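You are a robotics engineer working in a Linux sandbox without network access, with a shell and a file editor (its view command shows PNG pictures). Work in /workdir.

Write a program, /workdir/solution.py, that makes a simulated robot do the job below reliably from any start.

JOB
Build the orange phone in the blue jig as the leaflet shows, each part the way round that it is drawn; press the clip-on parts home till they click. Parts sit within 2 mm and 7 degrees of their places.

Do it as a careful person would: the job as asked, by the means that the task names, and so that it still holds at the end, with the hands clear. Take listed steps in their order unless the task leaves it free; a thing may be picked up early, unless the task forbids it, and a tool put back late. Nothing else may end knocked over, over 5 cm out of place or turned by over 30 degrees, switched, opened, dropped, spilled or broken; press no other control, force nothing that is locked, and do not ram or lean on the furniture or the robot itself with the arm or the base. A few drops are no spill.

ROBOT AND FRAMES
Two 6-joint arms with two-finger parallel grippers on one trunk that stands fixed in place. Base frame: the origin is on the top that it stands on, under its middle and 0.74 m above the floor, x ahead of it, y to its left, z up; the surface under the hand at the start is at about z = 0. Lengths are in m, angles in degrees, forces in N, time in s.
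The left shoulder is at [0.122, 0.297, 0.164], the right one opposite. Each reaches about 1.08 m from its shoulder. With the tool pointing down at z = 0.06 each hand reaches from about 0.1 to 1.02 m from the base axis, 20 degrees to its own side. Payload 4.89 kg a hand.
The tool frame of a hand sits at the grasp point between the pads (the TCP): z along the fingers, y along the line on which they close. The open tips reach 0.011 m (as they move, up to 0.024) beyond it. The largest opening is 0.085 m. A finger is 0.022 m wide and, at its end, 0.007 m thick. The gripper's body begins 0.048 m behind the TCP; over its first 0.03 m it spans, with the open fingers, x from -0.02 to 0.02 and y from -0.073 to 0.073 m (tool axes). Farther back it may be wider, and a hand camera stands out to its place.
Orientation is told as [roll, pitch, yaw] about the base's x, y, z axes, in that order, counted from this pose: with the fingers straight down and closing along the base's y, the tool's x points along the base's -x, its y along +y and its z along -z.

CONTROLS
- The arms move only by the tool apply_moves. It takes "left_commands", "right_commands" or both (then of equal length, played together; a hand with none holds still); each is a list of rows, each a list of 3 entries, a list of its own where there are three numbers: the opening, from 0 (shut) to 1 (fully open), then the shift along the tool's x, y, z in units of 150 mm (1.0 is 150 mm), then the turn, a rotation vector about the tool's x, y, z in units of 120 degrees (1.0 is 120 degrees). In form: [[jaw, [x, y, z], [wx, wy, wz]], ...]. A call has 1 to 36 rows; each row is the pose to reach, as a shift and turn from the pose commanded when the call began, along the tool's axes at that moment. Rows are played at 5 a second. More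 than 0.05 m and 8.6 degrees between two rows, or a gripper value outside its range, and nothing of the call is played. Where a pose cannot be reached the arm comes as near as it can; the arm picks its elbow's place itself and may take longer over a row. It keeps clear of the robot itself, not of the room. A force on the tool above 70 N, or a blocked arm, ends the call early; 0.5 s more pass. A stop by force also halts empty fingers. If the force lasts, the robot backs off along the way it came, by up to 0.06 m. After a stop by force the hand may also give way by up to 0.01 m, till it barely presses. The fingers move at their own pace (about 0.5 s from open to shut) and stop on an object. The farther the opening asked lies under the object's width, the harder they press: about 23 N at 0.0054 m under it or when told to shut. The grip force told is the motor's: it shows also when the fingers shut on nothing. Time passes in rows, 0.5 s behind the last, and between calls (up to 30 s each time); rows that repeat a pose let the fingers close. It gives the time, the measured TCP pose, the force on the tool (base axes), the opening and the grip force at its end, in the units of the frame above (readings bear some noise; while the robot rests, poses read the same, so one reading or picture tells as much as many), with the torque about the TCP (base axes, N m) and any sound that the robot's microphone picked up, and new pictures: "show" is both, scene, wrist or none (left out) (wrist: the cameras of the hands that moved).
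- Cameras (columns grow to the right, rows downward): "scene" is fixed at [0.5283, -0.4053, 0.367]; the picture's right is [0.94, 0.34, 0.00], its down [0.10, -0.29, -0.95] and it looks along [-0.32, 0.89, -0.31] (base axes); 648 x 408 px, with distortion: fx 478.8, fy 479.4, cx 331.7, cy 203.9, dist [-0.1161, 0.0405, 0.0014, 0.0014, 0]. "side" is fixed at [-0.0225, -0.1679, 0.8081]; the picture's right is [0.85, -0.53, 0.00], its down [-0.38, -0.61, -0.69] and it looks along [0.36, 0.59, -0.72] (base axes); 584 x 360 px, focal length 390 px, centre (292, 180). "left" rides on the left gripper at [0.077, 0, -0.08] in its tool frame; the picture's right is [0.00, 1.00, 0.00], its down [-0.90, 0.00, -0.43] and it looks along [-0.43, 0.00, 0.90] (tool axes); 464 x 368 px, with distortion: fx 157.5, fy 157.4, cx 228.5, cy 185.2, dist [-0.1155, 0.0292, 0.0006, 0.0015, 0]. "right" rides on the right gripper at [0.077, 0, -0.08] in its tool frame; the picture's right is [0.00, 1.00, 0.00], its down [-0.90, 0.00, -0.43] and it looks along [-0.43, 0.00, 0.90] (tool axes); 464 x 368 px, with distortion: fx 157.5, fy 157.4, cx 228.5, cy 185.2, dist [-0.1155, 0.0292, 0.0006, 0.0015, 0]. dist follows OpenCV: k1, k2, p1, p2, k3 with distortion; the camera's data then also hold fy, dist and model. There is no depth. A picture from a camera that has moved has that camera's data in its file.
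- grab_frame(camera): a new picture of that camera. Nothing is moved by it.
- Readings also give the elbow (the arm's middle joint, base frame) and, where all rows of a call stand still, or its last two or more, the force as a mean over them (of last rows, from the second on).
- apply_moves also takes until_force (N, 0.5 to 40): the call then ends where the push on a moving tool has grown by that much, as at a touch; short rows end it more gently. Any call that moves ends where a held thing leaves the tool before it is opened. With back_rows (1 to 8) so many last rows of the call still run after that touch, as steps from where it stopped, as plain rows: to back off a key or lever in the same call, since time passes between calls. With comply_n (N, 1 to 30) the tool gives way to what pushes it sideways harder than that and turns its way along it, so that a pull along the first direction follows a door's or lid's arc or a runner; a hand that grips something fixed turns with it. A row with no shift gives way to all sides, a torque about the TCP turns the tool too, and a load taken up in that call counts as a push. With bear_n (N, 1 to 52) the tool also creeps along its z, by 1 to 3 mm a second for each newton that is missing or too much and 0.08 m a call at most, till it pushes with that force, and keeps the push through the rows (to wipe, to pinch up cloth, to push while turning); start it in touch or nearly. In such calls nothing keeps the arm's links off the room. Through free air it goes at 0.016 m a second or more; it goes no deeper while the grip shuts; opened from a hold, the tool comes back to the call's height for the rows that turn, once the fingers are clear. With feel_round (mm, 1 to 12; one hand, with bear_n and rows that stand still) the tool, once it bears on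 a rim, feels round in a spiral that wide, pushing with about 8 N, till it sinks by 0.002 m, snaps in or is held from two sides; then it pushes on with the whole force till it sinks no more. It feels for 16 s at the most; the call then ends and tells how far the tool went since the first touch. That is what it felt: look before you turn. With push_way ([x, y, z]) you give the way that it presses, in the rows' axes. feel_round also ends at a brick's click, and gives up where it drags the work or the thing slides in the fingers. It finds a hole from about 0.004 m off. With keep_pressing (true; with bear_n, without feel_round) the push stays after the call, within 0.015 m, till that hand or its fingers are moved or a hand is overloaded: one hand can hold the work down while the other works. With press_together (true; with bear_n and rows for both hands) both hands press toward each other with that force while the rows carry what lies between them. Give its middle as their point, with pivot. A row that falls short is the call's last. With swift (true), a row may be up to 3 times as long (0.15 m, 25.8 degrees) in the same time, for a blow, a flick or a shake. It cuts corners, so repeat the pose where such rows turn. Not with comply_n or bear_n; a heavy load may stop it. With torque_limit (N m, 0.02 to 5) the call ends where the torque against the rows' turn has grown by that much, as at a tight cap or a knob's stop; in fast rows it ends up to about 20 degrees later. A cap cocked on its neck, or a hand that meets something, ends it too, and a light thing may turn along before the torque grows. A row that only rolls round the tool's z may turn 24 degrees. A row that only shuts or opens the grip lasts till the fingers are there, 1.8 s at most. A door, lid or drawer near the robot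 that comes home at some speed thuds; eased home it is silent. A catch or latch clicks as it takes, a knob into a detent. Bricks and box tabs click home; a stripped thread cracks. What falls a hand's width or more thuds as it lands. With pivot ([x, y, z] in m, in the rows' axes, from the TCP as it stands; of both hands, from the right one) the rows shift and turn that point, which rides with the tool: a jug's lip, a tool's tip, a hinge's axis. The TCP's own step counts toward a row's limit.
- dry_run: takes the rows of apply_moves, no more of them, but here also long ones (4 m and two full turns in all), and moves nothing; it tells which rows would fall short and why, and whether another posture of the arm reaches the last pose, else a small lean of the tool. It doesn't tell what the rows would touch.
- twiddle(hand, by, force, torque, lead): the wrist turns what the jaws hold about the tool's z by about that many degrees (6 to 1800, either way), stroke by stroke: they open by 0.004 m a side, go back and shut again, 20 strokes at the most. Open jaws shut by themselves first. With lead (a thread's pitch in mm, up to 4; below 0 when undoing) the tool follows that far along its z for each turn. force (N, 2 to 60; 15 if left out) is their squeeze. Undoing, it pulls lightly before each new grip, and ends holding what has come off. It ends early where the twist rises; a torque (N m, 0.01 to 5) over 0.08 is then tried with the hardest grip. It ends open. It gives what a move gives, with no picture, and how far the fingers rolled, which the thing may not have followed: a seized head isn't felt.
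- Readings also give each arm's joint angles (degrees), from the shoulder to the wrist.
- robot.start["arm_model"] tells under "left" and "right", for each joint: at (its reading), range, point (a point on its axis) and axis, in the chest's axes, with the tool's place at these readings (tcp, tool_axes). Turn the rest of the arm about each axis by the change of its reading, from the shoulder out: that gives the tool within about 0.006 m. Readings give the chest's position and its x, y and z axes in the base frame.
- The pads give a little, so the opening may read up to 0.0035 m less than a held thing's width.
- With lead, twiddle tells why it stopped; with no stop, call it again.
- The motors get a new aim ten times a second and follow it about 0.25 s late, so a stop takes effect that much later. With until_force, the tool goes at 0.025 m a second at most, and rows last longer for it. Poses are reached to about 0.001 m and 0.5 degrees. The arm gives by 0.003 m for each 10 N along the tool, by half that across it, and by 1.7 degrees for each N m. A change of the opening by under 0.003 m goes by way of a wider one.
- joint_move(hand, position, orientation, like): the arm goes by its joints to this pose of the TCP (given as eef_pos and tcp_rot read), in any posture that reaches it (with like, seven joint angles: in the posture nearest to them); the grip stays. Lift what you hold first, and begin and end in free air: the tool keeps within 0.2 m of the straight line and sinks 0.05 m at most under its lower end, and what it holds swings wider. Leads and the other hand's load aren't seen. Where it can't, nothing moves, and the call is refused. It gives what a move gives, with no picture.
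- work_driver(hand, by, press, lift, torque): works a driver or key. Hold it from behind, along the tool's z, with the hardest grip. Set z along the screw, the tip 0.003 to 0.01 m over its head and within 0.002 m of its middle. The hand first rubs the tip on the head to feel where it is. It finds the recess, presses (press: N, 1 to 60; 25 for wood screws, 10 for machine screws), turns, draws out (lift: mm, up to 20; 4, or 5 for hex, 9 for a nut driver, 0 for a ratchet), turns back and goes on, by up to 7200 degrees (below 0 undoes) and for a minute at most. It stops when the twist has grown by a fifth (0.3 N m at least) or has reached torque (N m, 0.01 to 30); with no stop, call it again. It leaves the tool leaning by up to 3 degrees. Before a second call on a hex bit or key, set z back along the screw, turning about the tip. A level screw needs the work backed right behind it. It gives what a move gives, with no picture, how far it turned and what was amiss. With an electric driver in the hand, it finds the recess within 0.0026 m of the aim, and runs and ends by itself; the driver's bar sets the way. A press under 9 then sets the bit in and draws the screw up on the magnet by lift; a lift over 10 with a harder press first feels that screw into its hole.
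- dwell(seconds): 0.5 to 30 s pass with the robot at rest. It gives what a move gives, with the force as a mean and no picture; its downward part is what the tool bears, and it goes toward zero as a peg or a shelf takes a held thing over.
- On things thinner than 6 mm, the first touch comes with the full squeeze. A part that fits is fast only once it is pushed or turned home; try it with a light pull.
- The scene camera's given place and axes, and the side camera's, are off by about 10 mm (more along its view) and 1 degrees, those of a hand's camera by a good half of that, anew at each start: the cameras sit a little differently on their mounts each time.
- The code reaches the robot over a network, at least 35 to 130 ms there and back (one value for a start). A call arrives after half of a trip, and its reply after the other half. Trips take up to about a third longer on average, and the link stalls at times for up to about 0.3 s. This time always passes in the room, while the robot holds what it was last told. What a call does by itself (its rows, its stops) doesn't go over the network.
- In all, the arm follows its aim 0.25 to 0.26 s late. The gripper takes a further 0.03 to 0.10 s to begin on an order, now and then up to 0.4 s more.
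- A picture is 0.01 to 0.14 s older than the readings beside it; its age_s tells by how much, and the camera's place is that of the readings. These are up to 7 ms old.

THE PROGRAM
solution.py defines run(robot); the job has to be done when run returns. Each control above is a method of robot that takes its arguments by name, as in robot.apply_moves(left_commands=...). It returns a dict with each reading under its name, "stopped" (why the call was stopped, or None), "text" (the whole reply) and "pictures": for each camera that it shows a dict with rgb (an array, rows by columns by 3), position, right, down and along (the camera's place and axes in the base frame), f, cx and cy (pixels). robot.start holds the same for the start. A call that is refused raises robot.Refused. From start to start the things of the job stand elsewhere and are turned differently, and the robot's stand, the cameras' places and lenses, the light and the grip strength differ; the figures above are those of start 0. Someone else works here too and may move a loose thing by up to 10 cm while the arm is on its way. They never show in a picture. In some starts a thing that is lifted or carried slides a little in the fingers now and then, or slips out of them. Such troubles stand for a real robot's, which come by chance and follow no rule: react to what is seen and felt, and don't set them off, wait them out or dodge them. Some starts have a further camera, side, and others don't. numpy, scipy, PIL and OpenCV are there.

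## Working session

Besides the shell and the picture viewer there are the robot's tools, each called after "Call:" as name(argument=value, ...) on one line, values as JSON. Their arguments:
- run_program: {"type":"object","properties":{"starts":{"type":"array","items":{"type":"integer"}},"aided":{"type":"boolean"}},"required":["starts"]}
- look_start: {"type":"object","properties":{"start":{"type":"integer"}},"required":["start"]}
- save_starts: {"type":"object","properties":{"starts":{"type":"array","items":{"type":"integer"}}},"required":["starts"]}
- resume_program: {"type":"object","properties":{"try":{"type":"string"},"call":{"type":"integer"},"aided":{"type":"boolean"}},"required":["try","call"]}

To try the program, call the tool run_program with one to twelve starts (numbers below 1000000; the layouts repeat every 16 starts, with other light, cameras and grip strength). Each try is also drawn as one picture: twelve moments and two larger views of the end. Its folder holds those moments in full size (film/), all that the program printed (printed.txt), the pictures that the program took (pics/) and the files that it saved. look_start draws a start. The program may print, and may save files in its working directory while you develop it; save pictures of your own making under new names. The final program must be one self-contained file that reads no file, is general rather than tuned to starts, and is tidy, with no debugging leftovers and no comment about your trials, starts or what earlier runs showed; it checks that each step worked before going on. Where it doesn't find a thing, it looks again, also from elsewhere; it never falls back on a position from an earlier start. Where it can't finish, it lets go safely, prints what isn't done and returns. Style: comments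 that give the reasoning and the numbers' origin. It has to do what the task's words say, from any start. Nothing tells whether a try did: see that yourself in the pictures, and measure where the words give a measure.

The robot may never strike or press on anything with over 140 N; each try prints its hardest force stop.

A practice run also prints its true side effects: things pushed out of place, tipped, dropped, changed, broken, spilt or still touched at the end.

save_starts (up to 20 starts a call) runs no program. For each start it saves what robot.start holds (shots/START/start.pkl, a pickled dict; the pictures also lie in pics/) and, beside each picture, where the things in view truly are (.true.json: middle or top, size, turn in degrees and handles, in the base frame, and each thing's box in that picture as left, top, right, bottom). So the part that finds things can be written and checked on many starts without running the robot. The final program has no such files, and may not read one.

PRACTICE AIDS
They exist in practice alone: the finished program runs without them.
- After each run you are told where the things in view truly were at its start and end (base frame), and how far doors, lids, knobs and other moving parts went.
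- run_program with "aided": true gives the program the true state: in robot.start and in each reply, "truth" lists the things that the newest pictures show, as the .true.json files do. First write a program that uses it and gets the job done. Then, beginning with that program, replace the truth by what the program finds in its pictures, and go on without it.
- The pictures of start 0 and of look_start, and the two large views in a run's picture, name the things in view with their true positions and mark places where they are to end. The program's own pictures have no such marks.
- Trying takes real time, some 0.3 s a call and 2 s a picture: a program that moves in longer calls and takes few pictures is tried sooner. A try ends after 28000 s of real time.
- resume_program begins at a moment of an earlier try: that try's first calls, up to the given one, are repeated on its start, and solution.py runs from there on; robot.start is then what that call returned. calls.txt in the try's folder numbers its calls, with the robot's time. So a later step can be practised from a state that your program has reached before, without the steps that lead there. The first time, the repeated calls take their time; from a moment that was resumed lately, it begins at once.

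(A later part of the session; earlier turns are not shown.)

```bash
cd /workdir && ls && wc -l src/* && cat v/brief.sh && cat v/looks.py && cat v/offl.py
```

```text
__pycache__
ba0.py
base.py
build.sh
dev.py
devwrap.py
e_dry.py
e_grip.py
e_main.py
e_mech.py
e_roll.py
e_survey.py
e_thin.py
exp.py
fake.py
geo.py
jigs.pkl
leaf.py
leaf2.py
lib.py
models0.py
ortho0.py
pics
pos9.pkl
runs
shapefit.py
shots
solution.py
src
start0
truth_util.py
v
x_drop.py
x_res.py
    80 src/00_head.py
   112 src/10_view.py
    62 src/20_room.py
   232 src/30_fit.py
   157 src/35_parts.py
    80 src/38_search.py
   215 src/40_kin.py
   257 src/50_rig.py
   140 src/60_grips.py
   374 src/70_find.py
   584 src/80_work.py
  2293 total
#!/bin/bash
# brief.sh RUN [from-pattern]
grep -v "^  *\(hover\|lift\|in hand\|T in hand\|press \|down\|placed\|.*injected slip\)\|: in place" /workdir/runs/$1/log.txt | sed -e 's/ feel False//; s/ play 4.0//; s/ ferry False//; s/ tilt 0.0//g; s/ up 0.0//; s/  */ /g; s/ f [0-9.]* \[.*//; s/\.0\b//g; s/asked \[[^]]*\]//' | cut -c1-170 | awk '!(/^ change/ && prev ~ /no hand/) {print} {prev=$0}'
import sys; sys.path.insert(0,'/workdir')
from dev import *
def looks(run):
    fh=open(f'/workdir/runs/{run}/looks.pkl','rb'); L=[]
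    while True:
        try: L.append(pickle.load(fh))
        except EOFError: break
    V=loadviews(run)
    for l in L:
        vs=[v for v in V if v.time<=l['time']+1e-6 and v.side==l['side']]; l['views']=vs[-2:]; l['run']=run; l['part']=BY[l['name']]
        l['earlier']=[v for v in V if v.time<vs[-2].time]
    return L
def show(L,name,r=None,cols=6,out=210):
    ims=[]
    for l in L:
        c=l['true']['centre'] if l['true'] else l['point']
        for v in l['views'][:1]:
            ims.append(label(crop(v,c,r or l['part'].shape.reach+0.02,out)*1.2,f"{l['run'][-2:]} {l['name'][:9]} {l['call']} t{l['true'] and l['true'].get('tilt')}"))
    save(name,tile(ims,cols))
if __name__=='__main__':
    L=[l for run in sys.argv[1:] for l in looks(run) if l['upset']]
    show(L,'a',cols=4,out=320)
from looks import *
class FakeRig: pass
def finder_for(l):
    st=ck(l['run'])['jig']; rig=FakeRig(); rig.room=Room(); rig.room.solids=st['room']
    f=Finder.__new__(Finder); f.rig=rig; f.jig=Frame(*st['jig']); f.built=PARTS[:l['built']]; f.wanted=PARTS[l['built']:]; f.relief=Relief(f.built)
    f.upset=l['upset']; f.astray=l.get('astray',l['upset']); f.known={}
    h=FakeRig(); h.side=l['side']; h.bench=l['bench']; h.phone=Frame(*l['phone'])
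    return f,h
if __name__=='__main__':
  for run in sys.argv[1:]:
    for l in looks(run):
        if not l['upset'] or not l['true'] or np.linalg.norm((np.array(l['true']['centre'])-l['point'])[:2])>0.05: continue
        f,h=finder_for(l); t=l['true']; print(run,l['name'],l['call'],(np.array(t['centre'])*1e3),t['yaw'],t['tilt'],t['foot_top_z'])
        f.recognise(h,l['views'],l['part'],l['point'])
```

```bash
cd /workdir && cat src/70_find.py
```

```text
# ----------------------------------------------------------------------------------------------
# Finding the jig and the parts
# ----------------------------------------------------------------------------------------------
CLOSE = 0.135                   # the nearest view that keeps the fingertips 0.04 m over the bench
DOUBTFUL, SURE = 0.3, 0.62      # a look-alike explains up to half of a close view, the right part more
TRAY_TOP, PEDESTAL_TOP = 5.8 * MM, 12.8 * MM        # over the bench, by touch


class Sighting:
    """A part as views show it. stance is the part itself if it lies face up, else one of its tumbled."""

    def __init__(self, stance, pose, compared=(), view=None):
        self.stance, self.pose, self.compared, self.view = stance, pose, compared, view

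    @property
    def agreed(self):
        return np.mean([c.explained for c in self.compared] or [1.0])

    @cached_property
    def merit(self):
        return (self.agreed + np.mean([c.likeness for c in self.compared])) / 2

    @property
    def lead(self):
        """Where to look for it again: its point and its yaw, as a search gives them."""
        return np.array([*self.pose.p[:2], SEARCH_LEVEL]), self.pose.yaw


def measure(views, stance, point, yaw, levels):
    """The sighting of a part that the first view shows at this point with about this yaw.

    Pictures tell a small part's height only to a few mm, so it is put on one of the levels (height,
    head start) that it can lie on, unless it clearly fits better askew or higher up.
    """
    shape, eye = stance.shape, views[0].camera.p
    turn, softs = "Z" * bool(stance.symmetry), SOFTS if stance.long else SOFTS[1:]
    tries = []
    for foot, head_start in levels:
        top = eye + (point - eye) * (eye[2] - foot - shape.level) / (eye[2] - point[2])
        for flip in (0, 180) if stance.symmetry == 360 else (0,):
            seen = Sighting(stance, *fit(views, shape, Frame(top - shape.level * UP, turn_z(yaw + flip)), "xy" + turn, softs))
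            tries.append((seen.merit + head_start, seen))
    _, seen = max(tries, key=lambda entry: entry[0])
    level = seen.pose
    loose = Sighting(stance, *fit(views, shape, level, "xyz" + turn, softs))
    if loose.merit > seen.merit + 0.08 and loose.pose.p[2] > level.p[2] + 1.5 * MM:
        seen = loose
    # A long part may lie with one end or side on the edge of a tray, on the jig or on another part.
    for index, (x, y) in enumerate([(0, 0), (12, 0), (-12, 0), (0, 10), (0, -10)] * stance.long):
        if not index or DOUBTFUL / 2 < seen.agreed < SURE:
            guess = level @ Frame([0, 0, 0.004 * bool(index)], turn_by([x, y, 0]))
            loose = Sighting(stance, *fit(views, shape, guess, "xyzXYZ", softs))
            if loose.merit > seen.merit + 0.03 and (loose.pose.tilt > 1.5 or loose.pose.p[2] > level.p[2] + 1.5 * MM):
                seen = loose
    return seen


def lacks_marks(view, seen):
    """Whether a view lacks the lenses or the vent holes by which this part's face differs from its back."""
    def patches(mark, size, step):
        return np.array([view.plan(seen.pose @ Frame(top.mean(0)), (size, size), step)[0]
                         for top, _, colour in seen.stance.shape.solids if colour == mark])

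    if "lens" in seen.stance.shape.colours:     # its blue tint is 0.15 or more, that of black about 0
        return np.percentile(tint(patches("lens", 7, MM))[..., 1], 80, axis=(1, 2)).max() < 0.07
    if "vent" in seen.stance.shape.colours:     # even blurred, it is 1.5 % darker than the metal 1.25 mm round it
        shades = np.log([blur(patch.mean(-1), 1.0) + 10 for patch in patches("vent", 15, 0.25 * MM)])
        round_it = np.min([shades[:, i:i + 5, j:j + 5] for i, j in ((0, 5), (10, 5), (5, 0), (5, 10))], 0)
        return (round_it - shades[:, 5:10, 5:10]).mean(0).max() < 0.012
    return False


def covers(shape, centre, yaw, point, margin=3 * MM):
    """Whether the point lies on a shape with this centre and yaw, or within the margin round it."""
    return bool(np.all(np.abs((point - centre) @ turn_z(yaw))[:2] < np.abs(shape.points[:, :2]).max(0) + margin))


def taken_up(view, patch, size, step, on_bench):
    """The share of a patch of ground that is seen to bear something or, if it is to be bench, to be a tray."""
    image, valid = view.plan(patch, size, step)
    strange = strangeness((image @ COLOUR_AXES).transpose(2, 0, 1)) > 35 ** 2
    return np.mean(valid & (strange | on_bench & (tint(image)[..., 0] > -0.17)))


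def jig_marks(view, jig):
    """How clearly the red arrow and the white lettering lie where they do on a jig with this pose.

    Either may have a part on it. The camera may still sit 0.01 m off, hence the wide windows.
    """
    image, _ = view.plan(jig.shifted(JIG.level * UP), (200, 128), MM)
    arrow = np.percentile(tint(image[:24, 52:76])[..., 0], 95)
    across = np.log(image[55:145, :32, 0] + 4).mean(0)
    lettering = np.max(across[6:-6] - np.maximum(across[:-12], across[12:]))
    return max(arrow, 0) + max(lettering, 0)


class Finder:
    """Knows the bench from the hand cameras' pictures."""

    def __init__(self, rig):
        self.rig = rig
        self.overview = [hand.take_in(rig.reply["pictures"][side]) for side, hand in rig.hands.items()]
        self.side_wall, self.back_wall, self.leaflet = survey_room(rig.room, self.overview, 0.018)
        self.jig, self.leads, self.known = None, {}, {}
        self.built, self.wanted, self.relief = [], list(PARTS), Relief([])
        self.upset = False      # whether anything has fallen, so that parts may lie any way up
        self.astray = False     # whether the next part lies where it fell, or where it did not go in
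        self.record = None      # a view of the whole jig from before that part was fetched

    def tick_off(self, hand):
        """This hand has put the next part in the phone."""
        self.built.append(self.wanted.pop(0))
        self.relief, self.astray = Relief(self.built), False
        self.record = self.rig.look_at(self.jig.p, 0.2, hands=[hand]) or self.record
        self.rig.highest = max(self.rig.highest, JIG_PAD * MM + self.built[-1].place.p[2] + self.built[-1].shape.height)

    def survey(self, spacing=0.19, shift=0.0):
        """Views of the whole bench, from the side wall to 1.1 m from it; beyond that lies another job."""
        columns = self.side_wall - np.arange(0.13 + shift, 1.1, spacing)
        rows = np.arange(0.15 + shift / 2, self.back_wall - 0.05, spacing)
        views = []
        for point in [np.array([x, y, 0]) for i, y in enumerate(columns) for x in rows[::(-1) ** i]]:
            x, y, _ = self.leaflet.inverse()(point)
            if x < 0 or abs(y) > 0.21:
                views.append(self.rig.look_at(point, 1.25 * spacing))
        return [view for view in views if view]

    def hits(self, views, shape, symmetry):
        """Where the views show something like the shape, the likeliest first: (score, point, yaw)."""
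        found = []
        for view in views:
            for score, point, yaw in search(view, shape, symmetry, 4):
                # Slanted views show the sides too, which the search does not draw.
                score -= 0.15 * (np.linalg.norm((point - view.camera.p)[:2]) / view.camera.p[2]) ** 2
                if score > 0.1 and self.side_wall - point[1] < 1.15 and not self.rig.room.hides(view.camera.p, point):
                    found.append((score, point, yaw))
        found.sort(key=lambda hit: -hit[0])
        return [hit for i, hit in enumerate(found) if all(np.linalg.norm(hit[1] - other[1]) > 0.02 for other in found[:i])]

    def sort_out(self, views):
        """For each part still wanted, the places to look for it. A place goes first to the part most like it;
        large parts have a head start, since a mark on one can look like a small part."""
        stances = [(stance, self.wanted[0]) for stance in self.stances(self.wanted[0])]
        stances += [(part, part) for part in self.wanted[1:]]
        hits = [(hit, part) for stance, part in stances for hit in self.hits(views, stance.shape, stance.symmetry)
                if not covers(FRAME, self.jig.p, self.jig.yaw, hit[1])]
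        taken, leads = {}, {part: [] for part in self.wanted}
        for (score, point, yaw), part in sorted(hits, key=lambda entry: -entry[0][0] - 6 * entry[1].shape.reach):
            if part not in taken and not any(covers(other.shape, *place, point) for other, place in taken.items()):
                taken[part] = (point, yaw)
                leads[part].insert(0, (point, yaw))
            elif score > 0.18:
                leads[part].append((point, yaw))
        return leads

    def start(self):
        """Finds the jig, then each hand measures the bench's height, its camera's mount and the jig's place."""
        for shift in (0.0, 0.09):
            self.overview += self.survey(shift=shift)
            for _, point, _ in self.hits(self.overview, JIG, 360)[:2]:
                if self.jig_near(point):
                    for hand in self.rig.hands.values():
                        self.touch_pad(hand)
                        self.calibrate(hand)
                    self.side_wall, self.back_wall, self.leaflet = survey_room(self.rig.room, self.overview, 0.01)
                    self.leads = self.sort_out(self.overview[2:])
                    return
        raise Trouble("the jig is not to be seen")

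    def jig_near(self, point):
        """Whether a closer view shows the jig near this point, and which way round it lies."""
        view = self.rig.look_at(point, 0.2)
        for score, point, yaw in self.hits([view], JIG, 360)[:1] if view else []:
            ends = [Frame([*point[:2], 0], turn_z(yaw + turn)) for turn in (0, 180)]
            marks = [jig_marks(view, end) for end in ends]
            print(f"  jig {score:.2f} ends", np.round(marks, 2))  #D
            if score > 0.35 and abs(marks[0] - marks[1]) > 0.3:
                self.jig = ends[int(np.argmax(marks))]
        return self.jig is not None

    def touch_pad(self, hand):
        """The bench's height as this arm reads it, by a light touch on the jig's pad."""
        hand.jaw = 0.0
        tools = [self.jig @ nip_frame([x, 0, JIG_PAD * MM + 0.008], closing, 0, 0.0)
                 for x in (0, 0.04, -0.04) for closing in (0, 90, 180, 270)]
        tools = [tool for tool, gap in zip(tools, hand.room_for(tools)) if gap > MARGIN]
        for tool in sorted(tools, key=lambda tool: abs(wrap(tool.yaw - hand.tool.yaw)))[:3]:
            try:
                hand.travel(tool.shifted(0.02 * UP))
                hand.look()
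                hand.go(tool)
            except Trouble as trouble:
                print(f"  touching elsewhere: {trouble}")
                continue
            hand.bear(2, 20)
            hand.bear(3, 4)
            bench = hand.tool.p[2] - fingertip(0) - JIG_PAD * MM
            print(f"  {hand.side} touch {bench / MM:.2f} {hand.force}")  #D
            hand.rise(0.02)
            if abs(bench) < 3 * MM:     # the robot stands on the bench, so anything else was not the pad
                hand.bench = bench
                return

    def calibrate(self, hand):
        """Turning the hand between views of the jig tells the camera's offset from the jig's."""
        views = []
        for distances in ((0.15, 0.19), (0.21, 0.17)):
            for index, roll in enumerate((-150, -90, -30, 30, 90, 150)):
                yaw = SIDE[hand.side] * (posture(hand.side, [tool_frame(self.jig.p, 0)])[2][0] + roll)
                point = self.jig([(-0.04, 0.04, 0)[index % 3], 0, 0.01])
                view = self.rig.look_at(point, distances[index % 2], yaw=yaw, hands=[hand])
                views += [view] if view else []
            if len(views) >= 3:
                pose, explained = calibrate(views, JIG, Frame([*self.jig.p[:2], hand.bench], self.jig.R))
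                print(f"  {hand.side} mount", (hand.mount.error.p / MM).round(2), turn_of(hand.mount.error.R).round(2), (pose.p / MM).round(2), round(pose.yaw, 2), np.round(explained, 2))  #D
                if np.median(explained) > 0.4:      # a good fit explains about 0.6
                    self.jig, self.record = pose, views[-1]
                    hand.phone, hand.mount.known = pose.shifted(JIG_PAD * MM * UP), True
                    return
                hand.mount.error = Frame()
        print(f"  the {hand.side} hand gets no good views of the jig, and is left out")

    def stances(self, part):
        return [part] + part.tumbled * self.upset

    def whereabouts(self, part, last_seen):
        """Places to look for a part, ever more widely: (point, yaw). Places known to hold another are left out."""
        def open_leads(leads):
            others = [other for other in self.wanted if other is not part]
            return (lead for lead in leads if not any(
                covers(other.shape, *self.known[other], lead[0]) for other in others if other in self.known))

        leads = [last_seen] if last_seen else []
        leads += open_leads(([self.known[part]] if part in self.known else []) + self.leads[part][:4])
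        if self.astray and last_seen and self.on_jig(last_seen[0], 0.04):
            yield from self.newcomers(part)
        if not last_seen or part.long or not covers(FRAME, self.jig.p, self.jig.yaw, last_seen[0]):
            yield from open_leads(leads[:1 if last_seen else 2])
        if leads:
            # It may have been moved by 0.1 m. The fingers hide one side, so the hand turns and looks again.
            views = [self.rig.look_at(leads[0][0], 0.21)]
            if views[0]:
                hand = self.rig.hands[views[0].side]
                views.append(self.rig.look_at(leads[0][0], 0.21, yaw=views[0].tool.yaw, hands=[hand]))
            yield from open_leads(self.sort_out([view for view in views if view])[part][:2])
        yield from open_leads(leads[1 if last_seen else 2:])
        for spacing, shift in ((0.19, 0.09), (0.14, 0.0)):
            self.overview = self.survey(spacing, shift)
            self.leads = self.sort_out(self.overview)
            yield from open_leads(self.leads[part][:4])

    def newcomers(self, part):
        """Leads to what has fallen on the jig. Among the phone's own parts a search would go wrong, but a
        second picture from the place of the record shows what is new."""
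        hand, size = self.rig.hands[self.record.side], np.array([211, 125])
        hand.jaw, patch = min(self.record.opening, FULL_OPENING), hand.phone.shifted(0.008 * UP)
        try:
            hand.travel(self.record.tool)
        except Trouble as trouble:
            print(f"  {trouble}")
            return
        (before, shown), (after, shows) = [view.plan(patch, size, MM) for view in (self.record, hand.look())]
        before, after = [blur(np.log(image + 20), 1.0) @ COLOUR_AXES for image in (before, after)]
        valid, near = (shown & shows)[..., None], np.ones((5, 5), np.uint8)
        after -= blur((after - before) * valid, 15 + part.shape.reach / MM)      # the light may have changed
        # The two pictures differ in sharpness and by a shift, so what the record shows within 2 mm is not new.
        change = np.linalg.norm((after - np.clip(after, cv2.erode(before, near), cv2.dilate(before, near))) * valid, axis=-1)
        change = blur(np.minimum(change, 0.4), 0.4 * part.shape.reach / MM)
        for _ in range(2):      # the place that it was taken from may have changed too
            row, column = np.unravel_index(change.argmax(), size)
            print(f"  change {change.max():.2f} median {np.median(change):.2f} at {(patch([*([row, column] - size // 2) * MM, 0]) / MM).round()}")  #D
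            if change.max() > 0.09:      # shadows and glints stay under this
                yield patch([*([row, column] - size // 2) * MM, 0]), 0.0
            cv2.circle(change, (int(column), int(row)), int(1.2 * part.shape.reach / MM) + 4, 0, -1)

    def on_jig(self, point, margin=0.0):
        return covers(JIG, self.jig.p, self.jig.yaw, point, margin)

    def at_level(self, point):
        """The point, at about the height of the face of a part that lies there."""
        if not self.on_jig(point):
            return np.array([*point[:2], SEARCH_LEVEL])
        ground = np.median(self.relief.under(self.jig.inverse()(point), 0.008))
        return np.array([*point[:2], self.jig.p[2] + JIG_PAD * MM + ground + 0.005])

    def levels(self, hand, stance, point):
        """The heights at which a part's foot can be at this point, each with its head start in the choice."""
        if self.on_jig(point):
            heights = self.relief.under(hand.phone.inverse()(point), 0.6 * stance.shape.reach)
            heights = {*np.round(np.percentile(heights, (25, 60, 90), method="nearest"), 3)}
            return [(hand.phone.p[2] + height, 0) for height in heights]
        # Taken too high, a part is only missed; taken too low, the pads hold its pedestal and lift the tray.
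        return [(hand.bench, 0), (hand.bench + TRAY_TOP, 0), (hand.bench + PEDESTAL_TOP - stance.shape.sag, 0.05)]

    def match(self, hand, views, stance, point, within):
        """The sightings of a part with this stance, if two close views show something like it near the point."""
        found = []
        for pair in (views, views[::-1]):
            for score, place, yaw in search(pair[0], stance.shape, stance.symmetry, 1, point, within, self.on_jig(point)):
                # The sheen on a large part, or things under its ends, spoil the score but not the fit.
                if score > (0.03 if stance.long else 0.22) and all(seen.agreed < SURE for seen in found):
                    if not self.rig.room.hides(pair[0].camera.p, place):
                        found.append(measure(pair, stance, place, yaw, self.levels(hand, stance, place)))
        return sorted((seen for seen in found if min(seen.agreed, seen.merit) > DOUBTFUL), key=lambda seen: -seen.agreed)[:1]

    def stands(self, hand, seen):
        """Whether the part is seen on a pedestal."""
        return abs(seen.pose.p[2] - hand.bench - PEDESTAL_TOP + seen.stance.shape.sag) < 0.2 * MM

    def recognise(self, hand, views, part, point):
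        """The sighting of the part in two close views of this point, or None."""
        # What slips from the fingers lands up to 0.035 m from them.
        within = 0.004 + 0.5 * part.shape.reach if self.on_jig(point) else 0.045 if self.astray else 0.025
        found = self.match(hand, views, part, point, within)
        if not any(self.stands(hand, seen) and seen.agreed > 0.45 * self.astray for seen in found):
            for stance in self.stances(part)[1:]:
                found += [seen for seen in self.match(hand, views, stance, point, within) if seen.merit > 0.45]
        print(f"  {hand.side} seen", *[f"[{self.stances(part).index(s.stance)}: {(s.pose.p / MM).round(1)} {s.pose.yaw:.0f} tilt {s.pose.tilt:.1f} {s.agreed:.2f} {s.merit:.2f}]" for s in found])  #D
        # A face with faint marks looks like a back; most things land face up.
        face_up = [seen for seen in found if seen.stance is part]
        head_start, rivals = -0.07 if all(lacks_marks(view, seen) for seen in face_up for view in views) else 0.03, []
        for seen in sorted(found, key=lambda seen: -seen.merit - head_start * (seen in face_up)):
            built = not part.long and any(np.linalg.norm(hand.phone(other.place.p) - seen.pose.p) < 3 * MM
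                                          for other in self.built)
            rivals += [] if self.on_jig(seen.pose.p) else self.rivals(hand, views, part, seen)
            if not built and not any(covers(other.shape, *self.known[other], seen.pose.p) for other in rivals):
                seen.view = views[0]
                return seen
        return None

    def rivals(self, hand, views, part, seen):
        """The other part, if any, that explains a sighting better: a look-alike, or a larger one with such a mark."""
        for other in self.wanted:
            larger = other.long and not part.long and not self.stands(hand, seen)
            if other is not part and (larger or seen.agreed < SURE or seen.stance is not part):
                for rival in self.match(hand, views, other, self.at_level(seen.pose.p), max(0.025, other.shape.reach)):
                    better = rival.agreed > min(seen.agreed, 0.5 if larger else 1)
                    if better and covers(other.shape, *rival.lead, seen.pose.p):
                        print(f"  that is the {other.name} {rival.agreed:.2f} {rival.merit:.2f}")  #D
                        self.known[other] = rival.lead
                        return [other]
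        return []

    def inspect(self, hand, part, point):
        """Looks for the part near this point, from above and from the side."""
        distance, point = CLOSE + 0.4 * part.shape.reach, self.at_level(point)
        above = self.rig.look_at(point, distance, hands=[hand])
        if not above:
            raise Trouble(f"the {hand.side} hand gets no view of {point.round(3)}")
        # A second view from 30 degrees to the side gives the height, and is free of the metals' glare.
        ray = unit(above.camera.p - point)
        aside = above.tool.R[:, 1] * (-1 if ray @ above.tool.R[:, 1] > 0 else 1)
        views = [above, self.rig.look_at(point, distance, unit(ray + 0.58 * aside), hands=[hand]) or above]
        return self.recognise(hand, views, part, point)

    def bare_spots(self, hand, radius):
        """Places with nothing but bench within this radius, as a fresh view confirms; near the jig first."""
        step, size, middle = 0.005, (121, 161), Frame([0.4, self.jig.p[1], hand.bench])
        green, seen = bench_maps(self.overview, middle, size, step)
        room = step * cv2.distanceTransform(np.pad(green > 0.7 * seen, 1).astype(np.uint8), cv2.DIST_L2, 3)[1:-1, 1:-1]
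        spots = [middle([*(cell - np.array(size) // 2) * step, 0]) for cell in np.argwhere(room > radius)]
        # An upright tool has the most freedom from 0.33 m off both shoulders on.
        spots.sort(key=lambda spot: np.linalg.norm(spot - self.jig.p) + 5 * sum(
            max(0, 0.33 - np.linalg.norm(spot[:2] - SHOULDER[:2] * [1, side])) for side in BOTH))
        for _ in range(4):
            view = spots and self.rig.look_at(spots[0], CLOSE + radius, hands=[hand])
            if view:
                if hand.load:
                    view.hide([ball[:3] + ball[3] * np.array(way) for ball in hand.load for way in product(BOTH, repeat=3)])
                if taken_up(view, Frame(spots[0]), (25, 25), radius / 15, True) < 0.03:
                    yield spots[0]
            spots = [spot for spot in spots if np.linalg.norm(spot - spots[0]) > 0.06]
```

```bash
cd /workdir && cat src/80_work.py | head -330
```

```text
# ----------------------------------------------------------------------------------------------
# Choosing how to take a part
# ----------------------------------------------------------------------------------------------
UNDER_PEDESTAL = 0.005      # a pedestal is 7 mm high, so the tips may reach this far below a part on it
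FERRY = 4.0                 # the cost of setting a part down on the way, to take it anew
# A tumbled part is righted by leaning the hand over with it. At these leans the camera, on one side, and
# the cable's plug, on the other, still pass over the trays.
STEEPEST = (-32, 48)


def alikes(pose, part, seat):
    """The poses that look the same as this one. The first is turned least from the seat, as it was laid out."""
    poses = [pose @ Frame(R=turn_z(turn)) for turn in range(0, 360, part.symmetry or 30)]
    return sorted(poses, key=lambda alike: abs(wrap(alike.yaw - seat.yaw)))


def cluttered(view, plan):
    """The share of the ground under an open finger that is taken up, for the finger that is worse off."""
    tips = plan.pose(plan.grip.tips)[:, 2].min() - plan.hand.bench
    on_bench = tips < (TRAY_TOP / 2 if plan.grip.by_feel else TRAY_TOP + SKIM / 2)
    spots = [plan.tool([0, side * (plan.grip.width / 2 + PLAY + 0.004), fingertip(plan.grip.width)]) for side in BOTH]
    return max(taken_up(view, Frame(spot, turn_z(plan.tool.yaw)), (13, 5), 2 * MM, on_bench) for spot in spots)


def awkwardness(hand, tools, opening):
    """For each tool frame the cost of working there; infinite where the arm cannot come, or not from above."""
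    gaps = np.minimum(hand.room_for(tools, opening), hand.room_for([tool.shifted(0.04 * UP) for tool in tools], opening))
    stretch = np.linalg.norm([tool.p[:2] - SHOULDER[:2] * [1, SIDE[hand.side]] for tool in tools], axis=1)
    # Leaned over, the hand has to keep its camera and its plug over the trays, and higher over the phone.
    ends = np.array([tool([CAMERA_ON_TOOL, PLUG_ON_TOOL]) for tool in tools])
    over_phone = np.all(np.abs(hand.phone.inverse()(ends)[..., :2]) < [0.1, 0.06], -1)
    fits = (gaps > 2 * MM) & np.all(ends[..., 2] > 0.044 + 0.016 * over_phone, -1) & [tool.tilt < 49 for tool in tools]
    # Within the last 0.014 m the robot's own model of its body may be stricter than this one.
    tight = 40 * np.maximum(0, 0.02 - gaps) + 250 * np.maximum(0, 0.014 - gaps) + 2 * (gaps < 0.005)
    return np.where(fits, tight + 4 * np.maximum(0, stretch - 0.7), np.inf)


class Plan:
    """A hand takes a part that lies so with this grip, and brings it to its seat or, as a ferry, aside.

    lean: the hand's lean when it lets go. blind: the part is only hoped to stick up as far as this pose.
    """

    def __init__(self, cost, hand, stance, pose, grip, play, blind):
        self.cost, self.hand, self.stance, self.pose, self.grip, self.play = cost, hand, stance, pose, grip, play
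        self.tool, self.ferry, self.lean, self.blind = pose @ grip.tool, False, grip.lean, blind

    def as_ferry(self, cost, lean):
        plan = copy(self)
        plan.cost, plan.ferry, plan.lean = self.cost + self.grip.weakness + cost, True, lean
        return plan

    def rolled(self, lean):
        """How the part is turned, in its own axes, when the hand leans over to this lean."""
        return self.grip.tool.R @ turn_by([0, lean - self.grip.lean, 0]) @ self.grip.tool.R.T

    def righting(self):
        """The ferry that turns a tumbled part farthest toward face up and lets it fall least."""
        def askew(lean):
            return np.degrees(np.arccos(np.clip(self.rolled(lean)[2] @ self.stance.shape.face, -1, 1)))

        lean = min(STEEPEST, key=askew)
        gain, upward = askew(self.lean) - askew(lean), self.rolled(lean)[2]
        fall = max(0, np.min(self.stance.shape.points @ upward) - np.min(self.grip.tips @ upward))
        # It tips over from 30 degrees on if it stands on a side, from 75 if it lies face down. With less
        # it is only brought to where the hand has more room.
        if gain < 0.42 * askew(self.lean):
            return self.as_ferry(2 * FERRY, self.lean)
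        return self.as_ferry(0.3 * fall / MM - 0.08 * gain, lean)


class Planner:
    """Finds the next part and the best way to take it; what was tried before is tried last."""

    def __init__(self, finder):
        self.finder, self.part = finder, finder.wanted[0]
        self.hands = [hand for hand in finder.rig.hands.values() if hand.phone]
        self.grips = {self.part: seating_grips(self.part, finder.built)}
        self.last_seen, self.view, self.tried = None, None, []
        self.facing = np.zeros(3)       # where the part's face pointed when it was last let go

    def takings(self, hand, stance, pose):
        """Plans with the best grips of each kind for which the fingers have room where the part lies."""
        if stance not in self.grips:
            self.grips[stance] = all_grips(stance, (0, 22, -22, *STEEPEST))
        in_phone, floor = hand.phone.inverse() @ pose, pose(stance.shape.points)[:, 2].min()
        by_jig = self.finder.on_jig(pose.p, stance.shape.reach + 0.015)
        raised = floor - hand.bench > (TRAY_TOP + PEDESTAL_TOP) / 2
        # Under a thin part there may be room down to the bench; on the jig the relief tells.
        floor = max(floor - UNDER_PEDESTAL, hand.bench + SKIM) if stance.thin or self.finder.on_jig(pose.p) else floor + SKIM
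        kinds = {}
        for grip in self.grips[stance]:
            # Pressing on a part that stands on its pedestal would tip it off.
            if (raised and not self.tried) if grip.by_feel else pose(grip.tips)[:, 2].min() < floor - 0.1 * MM:
                continue
            for play in (PLAY, RELEASE)[:1 + by_jig]:
                lack = grip.lack(self.finder.relief, in_phone, play) if by_jig else 0.0
                # What lies against a wall or another part is often tilted, and stands higher than it seems.
                blind = lack > grip.spare
                cost = (2 * FERRY + 0.5 * lack / MM if blind else 2 * lack / MM) + (play < PLAY)
                if not (blind and (grip.lean or grip.by_feel)):
                    plan = Plan(cost, hand, stance, pose.shifted(blind * lack * UP), grip, play, blind)
                    kinds.setdefault(grip.kind, []).append(plan)
        for_seat = [min(plans, key=lambda plan: plan.cost + plan.grip.cost) for plans in kinds.values()]
        for_ferry = [min(plans, key=lambda plan: plan.cost + plan.grip.weakness) for plans in kinds.values()]
        return list(dict.fromkeys(for_seat + for_ferry))

    def drawbacks(self, plan, view):
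        """The cost of the way there, of things seen under the fingers and of repeating an earlier try."""
        hand, tool = plan.hand, plan.tool
        cost = 0.3 * np.linalg.norm(tool.p - hand.tool.p) + abs(wrap(tool.yaw - hand.tool.yaw)) / 900
        # The fingers of a handle grip may stand on the part itself.
        if view and not self.finder.on_jig(tool.p):
            cost += (2 if plan.grip.by_feel else 8) * cluttered(view, plan)
        for earlier in self.tried:
            if np.linalg.norm(earlier.tool.p - tool.p) < 0.04:
                cost += 2 * (tool.R[:, 1] @ earlier.tool.R[:, 1]) ** 4
                cost += 2 * (earlier.hand is hand and tool.R[:, 0] @ earlier.tool.R[:, 0] > 0.9)
        return cost

    def plans(self, hand, seen):
        """All the ways in which this hand can take the part as it is seen."""
        seat, cheapest, takings, found = hand.phone @ self.part.place, self.grips[self.part][0], [], []
        for index, pose in enumerate(alikes(seen.pose, seen.stance, seat)):
            for plan in self.takings(hand, seen.stance, pose):
                plan.cost += 0.5 * bool(index)
                takings.append(plan)
        ferry = cheapest.cost - cheapest.weakness + FERRY * (1 + sum(plan.ferry for plan in self.tried))
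        # What is not clearly seen to lie face up after a fall gets a better look on the bare bench first.
        unsure = self.finder.astray and not self.part.thin and seen.agreed < SURE
        for width in {plan.grip.width for plan in takings}:
            batch = [plan for plan in takings if plan.grip.width == width]
            tools = [plan.tool for plan in batch] + [seat @ plan.grip.tool for plan in batch]
            for plan, here, at_seat in zip(batch, *awkwardness(hand, tools, width + 2 * PLAY).reshape(2, -1)):
                if here == np.inf:
                    continue
                plan.cost += here + self.drawbacks(plan, seen.view)
                if seen.stance is not self.part:
                    found.append(plan.righting())
                    continue
                found.append(plan.as_ferry(ferry, plan.lean))
                plan.cost += plan.grip.cost + at_seat + 5 * FERRY * unsure
                found += [plan] * bool(at_seat < np.inf and not plan.blind)
        return found

    def prospect(self, pose):
        """What it would cost to bring the part straight to its seat from this pose."""
        plans = [plan for hand in self.hands for plan in self.plans(hand, Sighting(self.part, pose))]
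        return min((plan.cost for plan in plans if not plan.ferry), default=99)

    def best(self, plans):
        """The cheapest of these plans for which the other arm can get out of the way."""
        for plan in sorted(plans, key=lambda plan: plan.cost)[:40]:
            hand, ends = plan.hand, [plan.tool] + [plan.hand.phone @ self.part.place @ plan.grip.tool] * (not plan.ferry)
            hull = hand_hull(plan.grip.width + 2 * plan.play)
            if all(hand.other.parks(posture(hand.side, [end, end.shifted(0.05 * UP)], hull)[0]) for end in ends):
                return plan
        return None

    def choose_at(self, point, yaw):
        """The plan for the part near this point, or None if it is not there.

        The hand that takes it has to measure it itself; which hand is best may change with what is seen.
        """
        hands, seen = list(self.hands), {}
        latest = Sighting(self.part, Frame([*point[:2], 0.03 if self.finder.on_jig(point) else PEDESTAL_TOP], turn_z(yaw)))
        while hands:
            plans = [plan for hand in hands for plan in self.plans(hand, seen.get(hand, latest))]
            for plan in plans:
                plan.cost += 0.7 * (plan.hand not in seen)
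            plan = self.best(plans)
            if plan and plan.hand in seen:
                return plan
            if seen and not plan:
                break
            hand = plan.hand if plan else max(hands, key=lambda hand: SIDE[hand.side] * point[1])
            try:
                latest = seen[hand] = self.finder.inspect(hand, self.part, point)
            except Trouble as trouble:
                print(f"  {trouble}")
                hands.remove(hand)
                continue
            if not latest:
                return None
            # On a side it looks the same either way round, but it cannot have turned about by itself.
            if (latest.pose.R @ latest.stance.shape.face)[:2] @ self.facing[:2] < -0.5:
                latest.pose = latest.pose @ Frame(R=turn_z(180))
            self.last_seen, self.view, point = latest.lead, latest.view, latest.lead[0]
        if seen:
            raise Trouble("no hand can take it from where it lies")
        return None

    def choose(self):
        for point, yaw in self.finder.whereabouts(self.part, self.last_seen):
            plan = self.choose_at(point, yaw)
            if plan:
                return plan
        return None


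# ----------------------------------------------------------------------------------------------
# Building the phone
# ----------------------------------------------------------------------------------------------
SQUEEZE = 0.005         # the opening asked for lies this far under the part's width, which gives about 20 N
DRAG = 0.03             # the tips slide on a part that they drag, so it follows for about a third of this
ATTEMPTS = 14           # righting a part that fell face down takes about four


def holds(hand, grip):
    """A held part keeps the pads within about 1 mm of its width."""
    return -1.5 * MM < hand.opening - grip.width < 1.8 * MM


def confirm(hand, grip):
    if not holds(hand, grip):
        raise Trouble(f"the fingers stand {hand.opening / MM:.1f} mm apart instead of {grip.width / MM:.1f}")


class Fitter:
    """Brings the next part from wherever it is to its place in the phone."""

    def __init__(self, finder):
        self.rig, self.finder, self.part, self.planner = finder.rig, finder, finder.wanted[0], Planner(finder)
        self.held = None        # the part's pose in the tool's axes while it is carried
        self.doubted = None     # a pose that the last look before the grip did not confirm
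        self.touched = False    # whether this attempt has come near enough to shift the part
        self.judged = False     # whether it has been checked in its seat since it was last taken
        self.misses, self.dragged = 0, []       # grips in a row that did not get it; the ways it was dragged
        self.heard = 0          # how many clicks came before this attempt

    @property
    def clicked(self):
        """Whether a clip has snapped in during this attempt, and none has popped out since."""
        return self.rig.clicks[self.heard:][-1:] == [CLICKS["snap"]]

    def sight(self, plan):
        """A last look from just above the part, since someone may have moved it meanwhile."""
        now = Sighting(plan.stance, *fit([plan.hand.look()], plan.stance.shape, plan.pose, "xy", SOFTS[1:]))
        print(f"  hover {(plan.pose.inverse() @ now.pose).p / MM} expl {now.agreed:.2f}")  #D
        # From here steel can look just like the tray, so a place that was measured twice is believed.
        twice = self.doubted and np.linalg.norm(self.doubted.p - plan.pose.p) < 0.002
        if not twice and (now.agreed < 0.1 or np.linalg.norm(now.pose.p - plan.pose.p) > 0.003):
            self.doubted = plan.pose
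            self.planner.tried.remove(plan)
            raise Trouble("it does not show where it was seen")

    def reach_down(self, plan):
        """Lets the open fingers down beside the part; returns how much higher than expected it lies."""
        hand, out = plan.hand, plan.pose.R[:, 2]
        if plan.grip.by_feel:
            # A handle is 1.8 to 3 mm high, so the tips are pressed on the ground round it.
            hand.settle(hand.lower(plan.tool.shifted(0.003 * out), out, TRAY_TOP), (0.8, 0.5, 1.0))
            for _ in range(2):
                if hand.force[2] < 0.8:
                    hand.bear(2, 10)
            hand.bear(8, 6)
            return hand.tool.p - plan.tool.p
        # What has fallen may lie on a tray although it seemed to lie on the bench.
        tool = hand.lower(plan.tool, out, TRAY_TOP + MM if self.finder.astray else 1.2 * MM)
        hand.settle(tool, (0.8, 0.6, 0.25))
        return tool.p - plan.tool.p

    def pick(self, plan):
        hand, grip, out = plan.hand, plan.grip, plan.pose.R[:, 2]
        hand.jaw = min(hand.jaw, grip.width + 2 * plan.play)     # the fingers open only where they have room
        hand.travel(plan.tool.shifted(0.018 * out), [plan.tool])
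        hand.jaw = grip.width + 2 * plan.play
        self.sight(plan)
        self.touched, self.misses = True, self.misses + 1
        higher = self.reach_down(plan)
        # Closing centres the part between the pads and turns it square to them.
        held, wanted = hand.tool.inverse() @ plan.pose.shifted(higher @ out * out), grip.tool.inverse()
        held, down = Frame([held.p[0], wanted.p[1], held.p[2]], wanted.R), hand.aim
        # Shut in one go, the tips may ride over a low edge. The gripper makes no step under 3 mm.
        steps = [1.6 * MM] * (grip.by_feel and plan.play == PLAY) + [-1.5 * MM, -SQUEEZE]
        hand.set_jaw(*(grip.width + step for step in steps))
        print(f"  grip s{self.finder.stances(self.part).index(plan.stance)} c{grip.closing} l{grip.lean}>{plan.lean} feel {grip.by_feel} play {plan.play / MM} tips {grip.tips[:, 2].min() / MM:.1f} up {higher[2] / MM:.1f} short {grip.short / MM:.1f} cost {plan.cost:.1f} ferry {plan.ferry} {hand.side}: w {(hand.opening - grip.width) / MM:.1f} f {hand.reading('gripper_force')} {hand.force}")  #D
        # What has fallen may lie askew, and any hold will do to bring it onto the bare bench. On the jig,
        # though, something narrower may be another part.
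        narrowest = grip.width if self.finder.on_jig(plan.pose.p) else hand.jaw + 2 * MM
        makeshift = self.finder.astray and not holds(hand, grip) and narrowest < hand.opening < 2 * plan.stance.shape.reach
        if makeshift:
            plan.grip = grip = copy(grip)
            grip.width = hand.opening
        confirm(hand, grip)
        start = hand.tool if grip.by_feel else down
        stopped = hand.rows([start.shifted(height * MM * out) for height in (1.5, 4, 4, 4, 4)])
        print(f"  lift {hand.force}")  #D
        # No part weighs 1 N; a tray or the phone that came along would pull with 2 N or more.
        if hand.force[2] < -1.8:
            hand.rows([start])
            raise Trouble("it does not come up by itself")
        self.held, corners = held, np.abs(plan.stance.shape.points).max(0)
        hand.load = [[*held(corners * [i, j, 0]), 0.005] for i, j in CORNERS]
        if stopped or hand.rise(0.019, out):
            raise Trouble("it is lost on the way up")
        self.check_hold(plan)
        self.misses = 0
        if makeshift and not plan.ferry:
            raise Trouble("it is not held as planned")

    def drag(self, plan):
        """Draws a part that the fingers do not get round into the open, with the shut tips on its top."""
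        hand, options = plan.hand, []
        top, outline = plan.pose(plan.stance.presses.mean(0)), plan.stance.shape.points @ plan.pose.R.T
        for heading, turn in product(range(0, 360, 30), (90, -90)):
            way, across, _ = turn_z(heading).T
            ahead = Frame(plan.pose.p + (np.max(outline @ way) + DRAG / 2 + 2 * MM) * way, turn_z(heading))
            cost = 10 * taken_up(self.planner.view, ahead, (15, int(np.ptp(outline @ across) / 2 / MM) + 6), 2 * MM, False)
            # Only the fingers' rear end stands on the part, so that they keep off what lies behind it.
            tool = nip_frame(top + 0.008 * way, heading + turn, 0, 0.0)
            cost += awkwardness(hand, [tool, tool.shifted(DRAG * way)], 0.0).max() + abs(wrap(tool.yaw - hand.tool.yaw)) / 900
            options.append((cost + sum(way @ earlier > 0.8 for earlier in self.dragged), tool, way))
        _, tool, way = min(options, key=lambda option: option[0])
        self.dragged.append(way)
        hand.jaw, self.misses = 0.0, 0
        hand.travel(tool.shifted(0.018 * UP), [tool])
        hand.lower(tool.shifted(0.005 * UP))
        hand.bear(2, 22)
        print(f"  drag {way} {(hand.tool.p - tool.p) / MM} {hand.force}")  #D
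        if hand.tool.p[2] > tool.p[2] + 2.5 * MM:
            raise Trouble("the fingers land on something higher")
        start = hand.aim
        hand.rows([start.shifted(step * way) for step in np.linspace(0, DRAG, 13)], bear_n=2)
        print(f"  dragged {(hand.tool.p - tool.p) / MM} {hand.force}")  #D
        hand.rise(0.02)

    def check_hold(self, plan):
```

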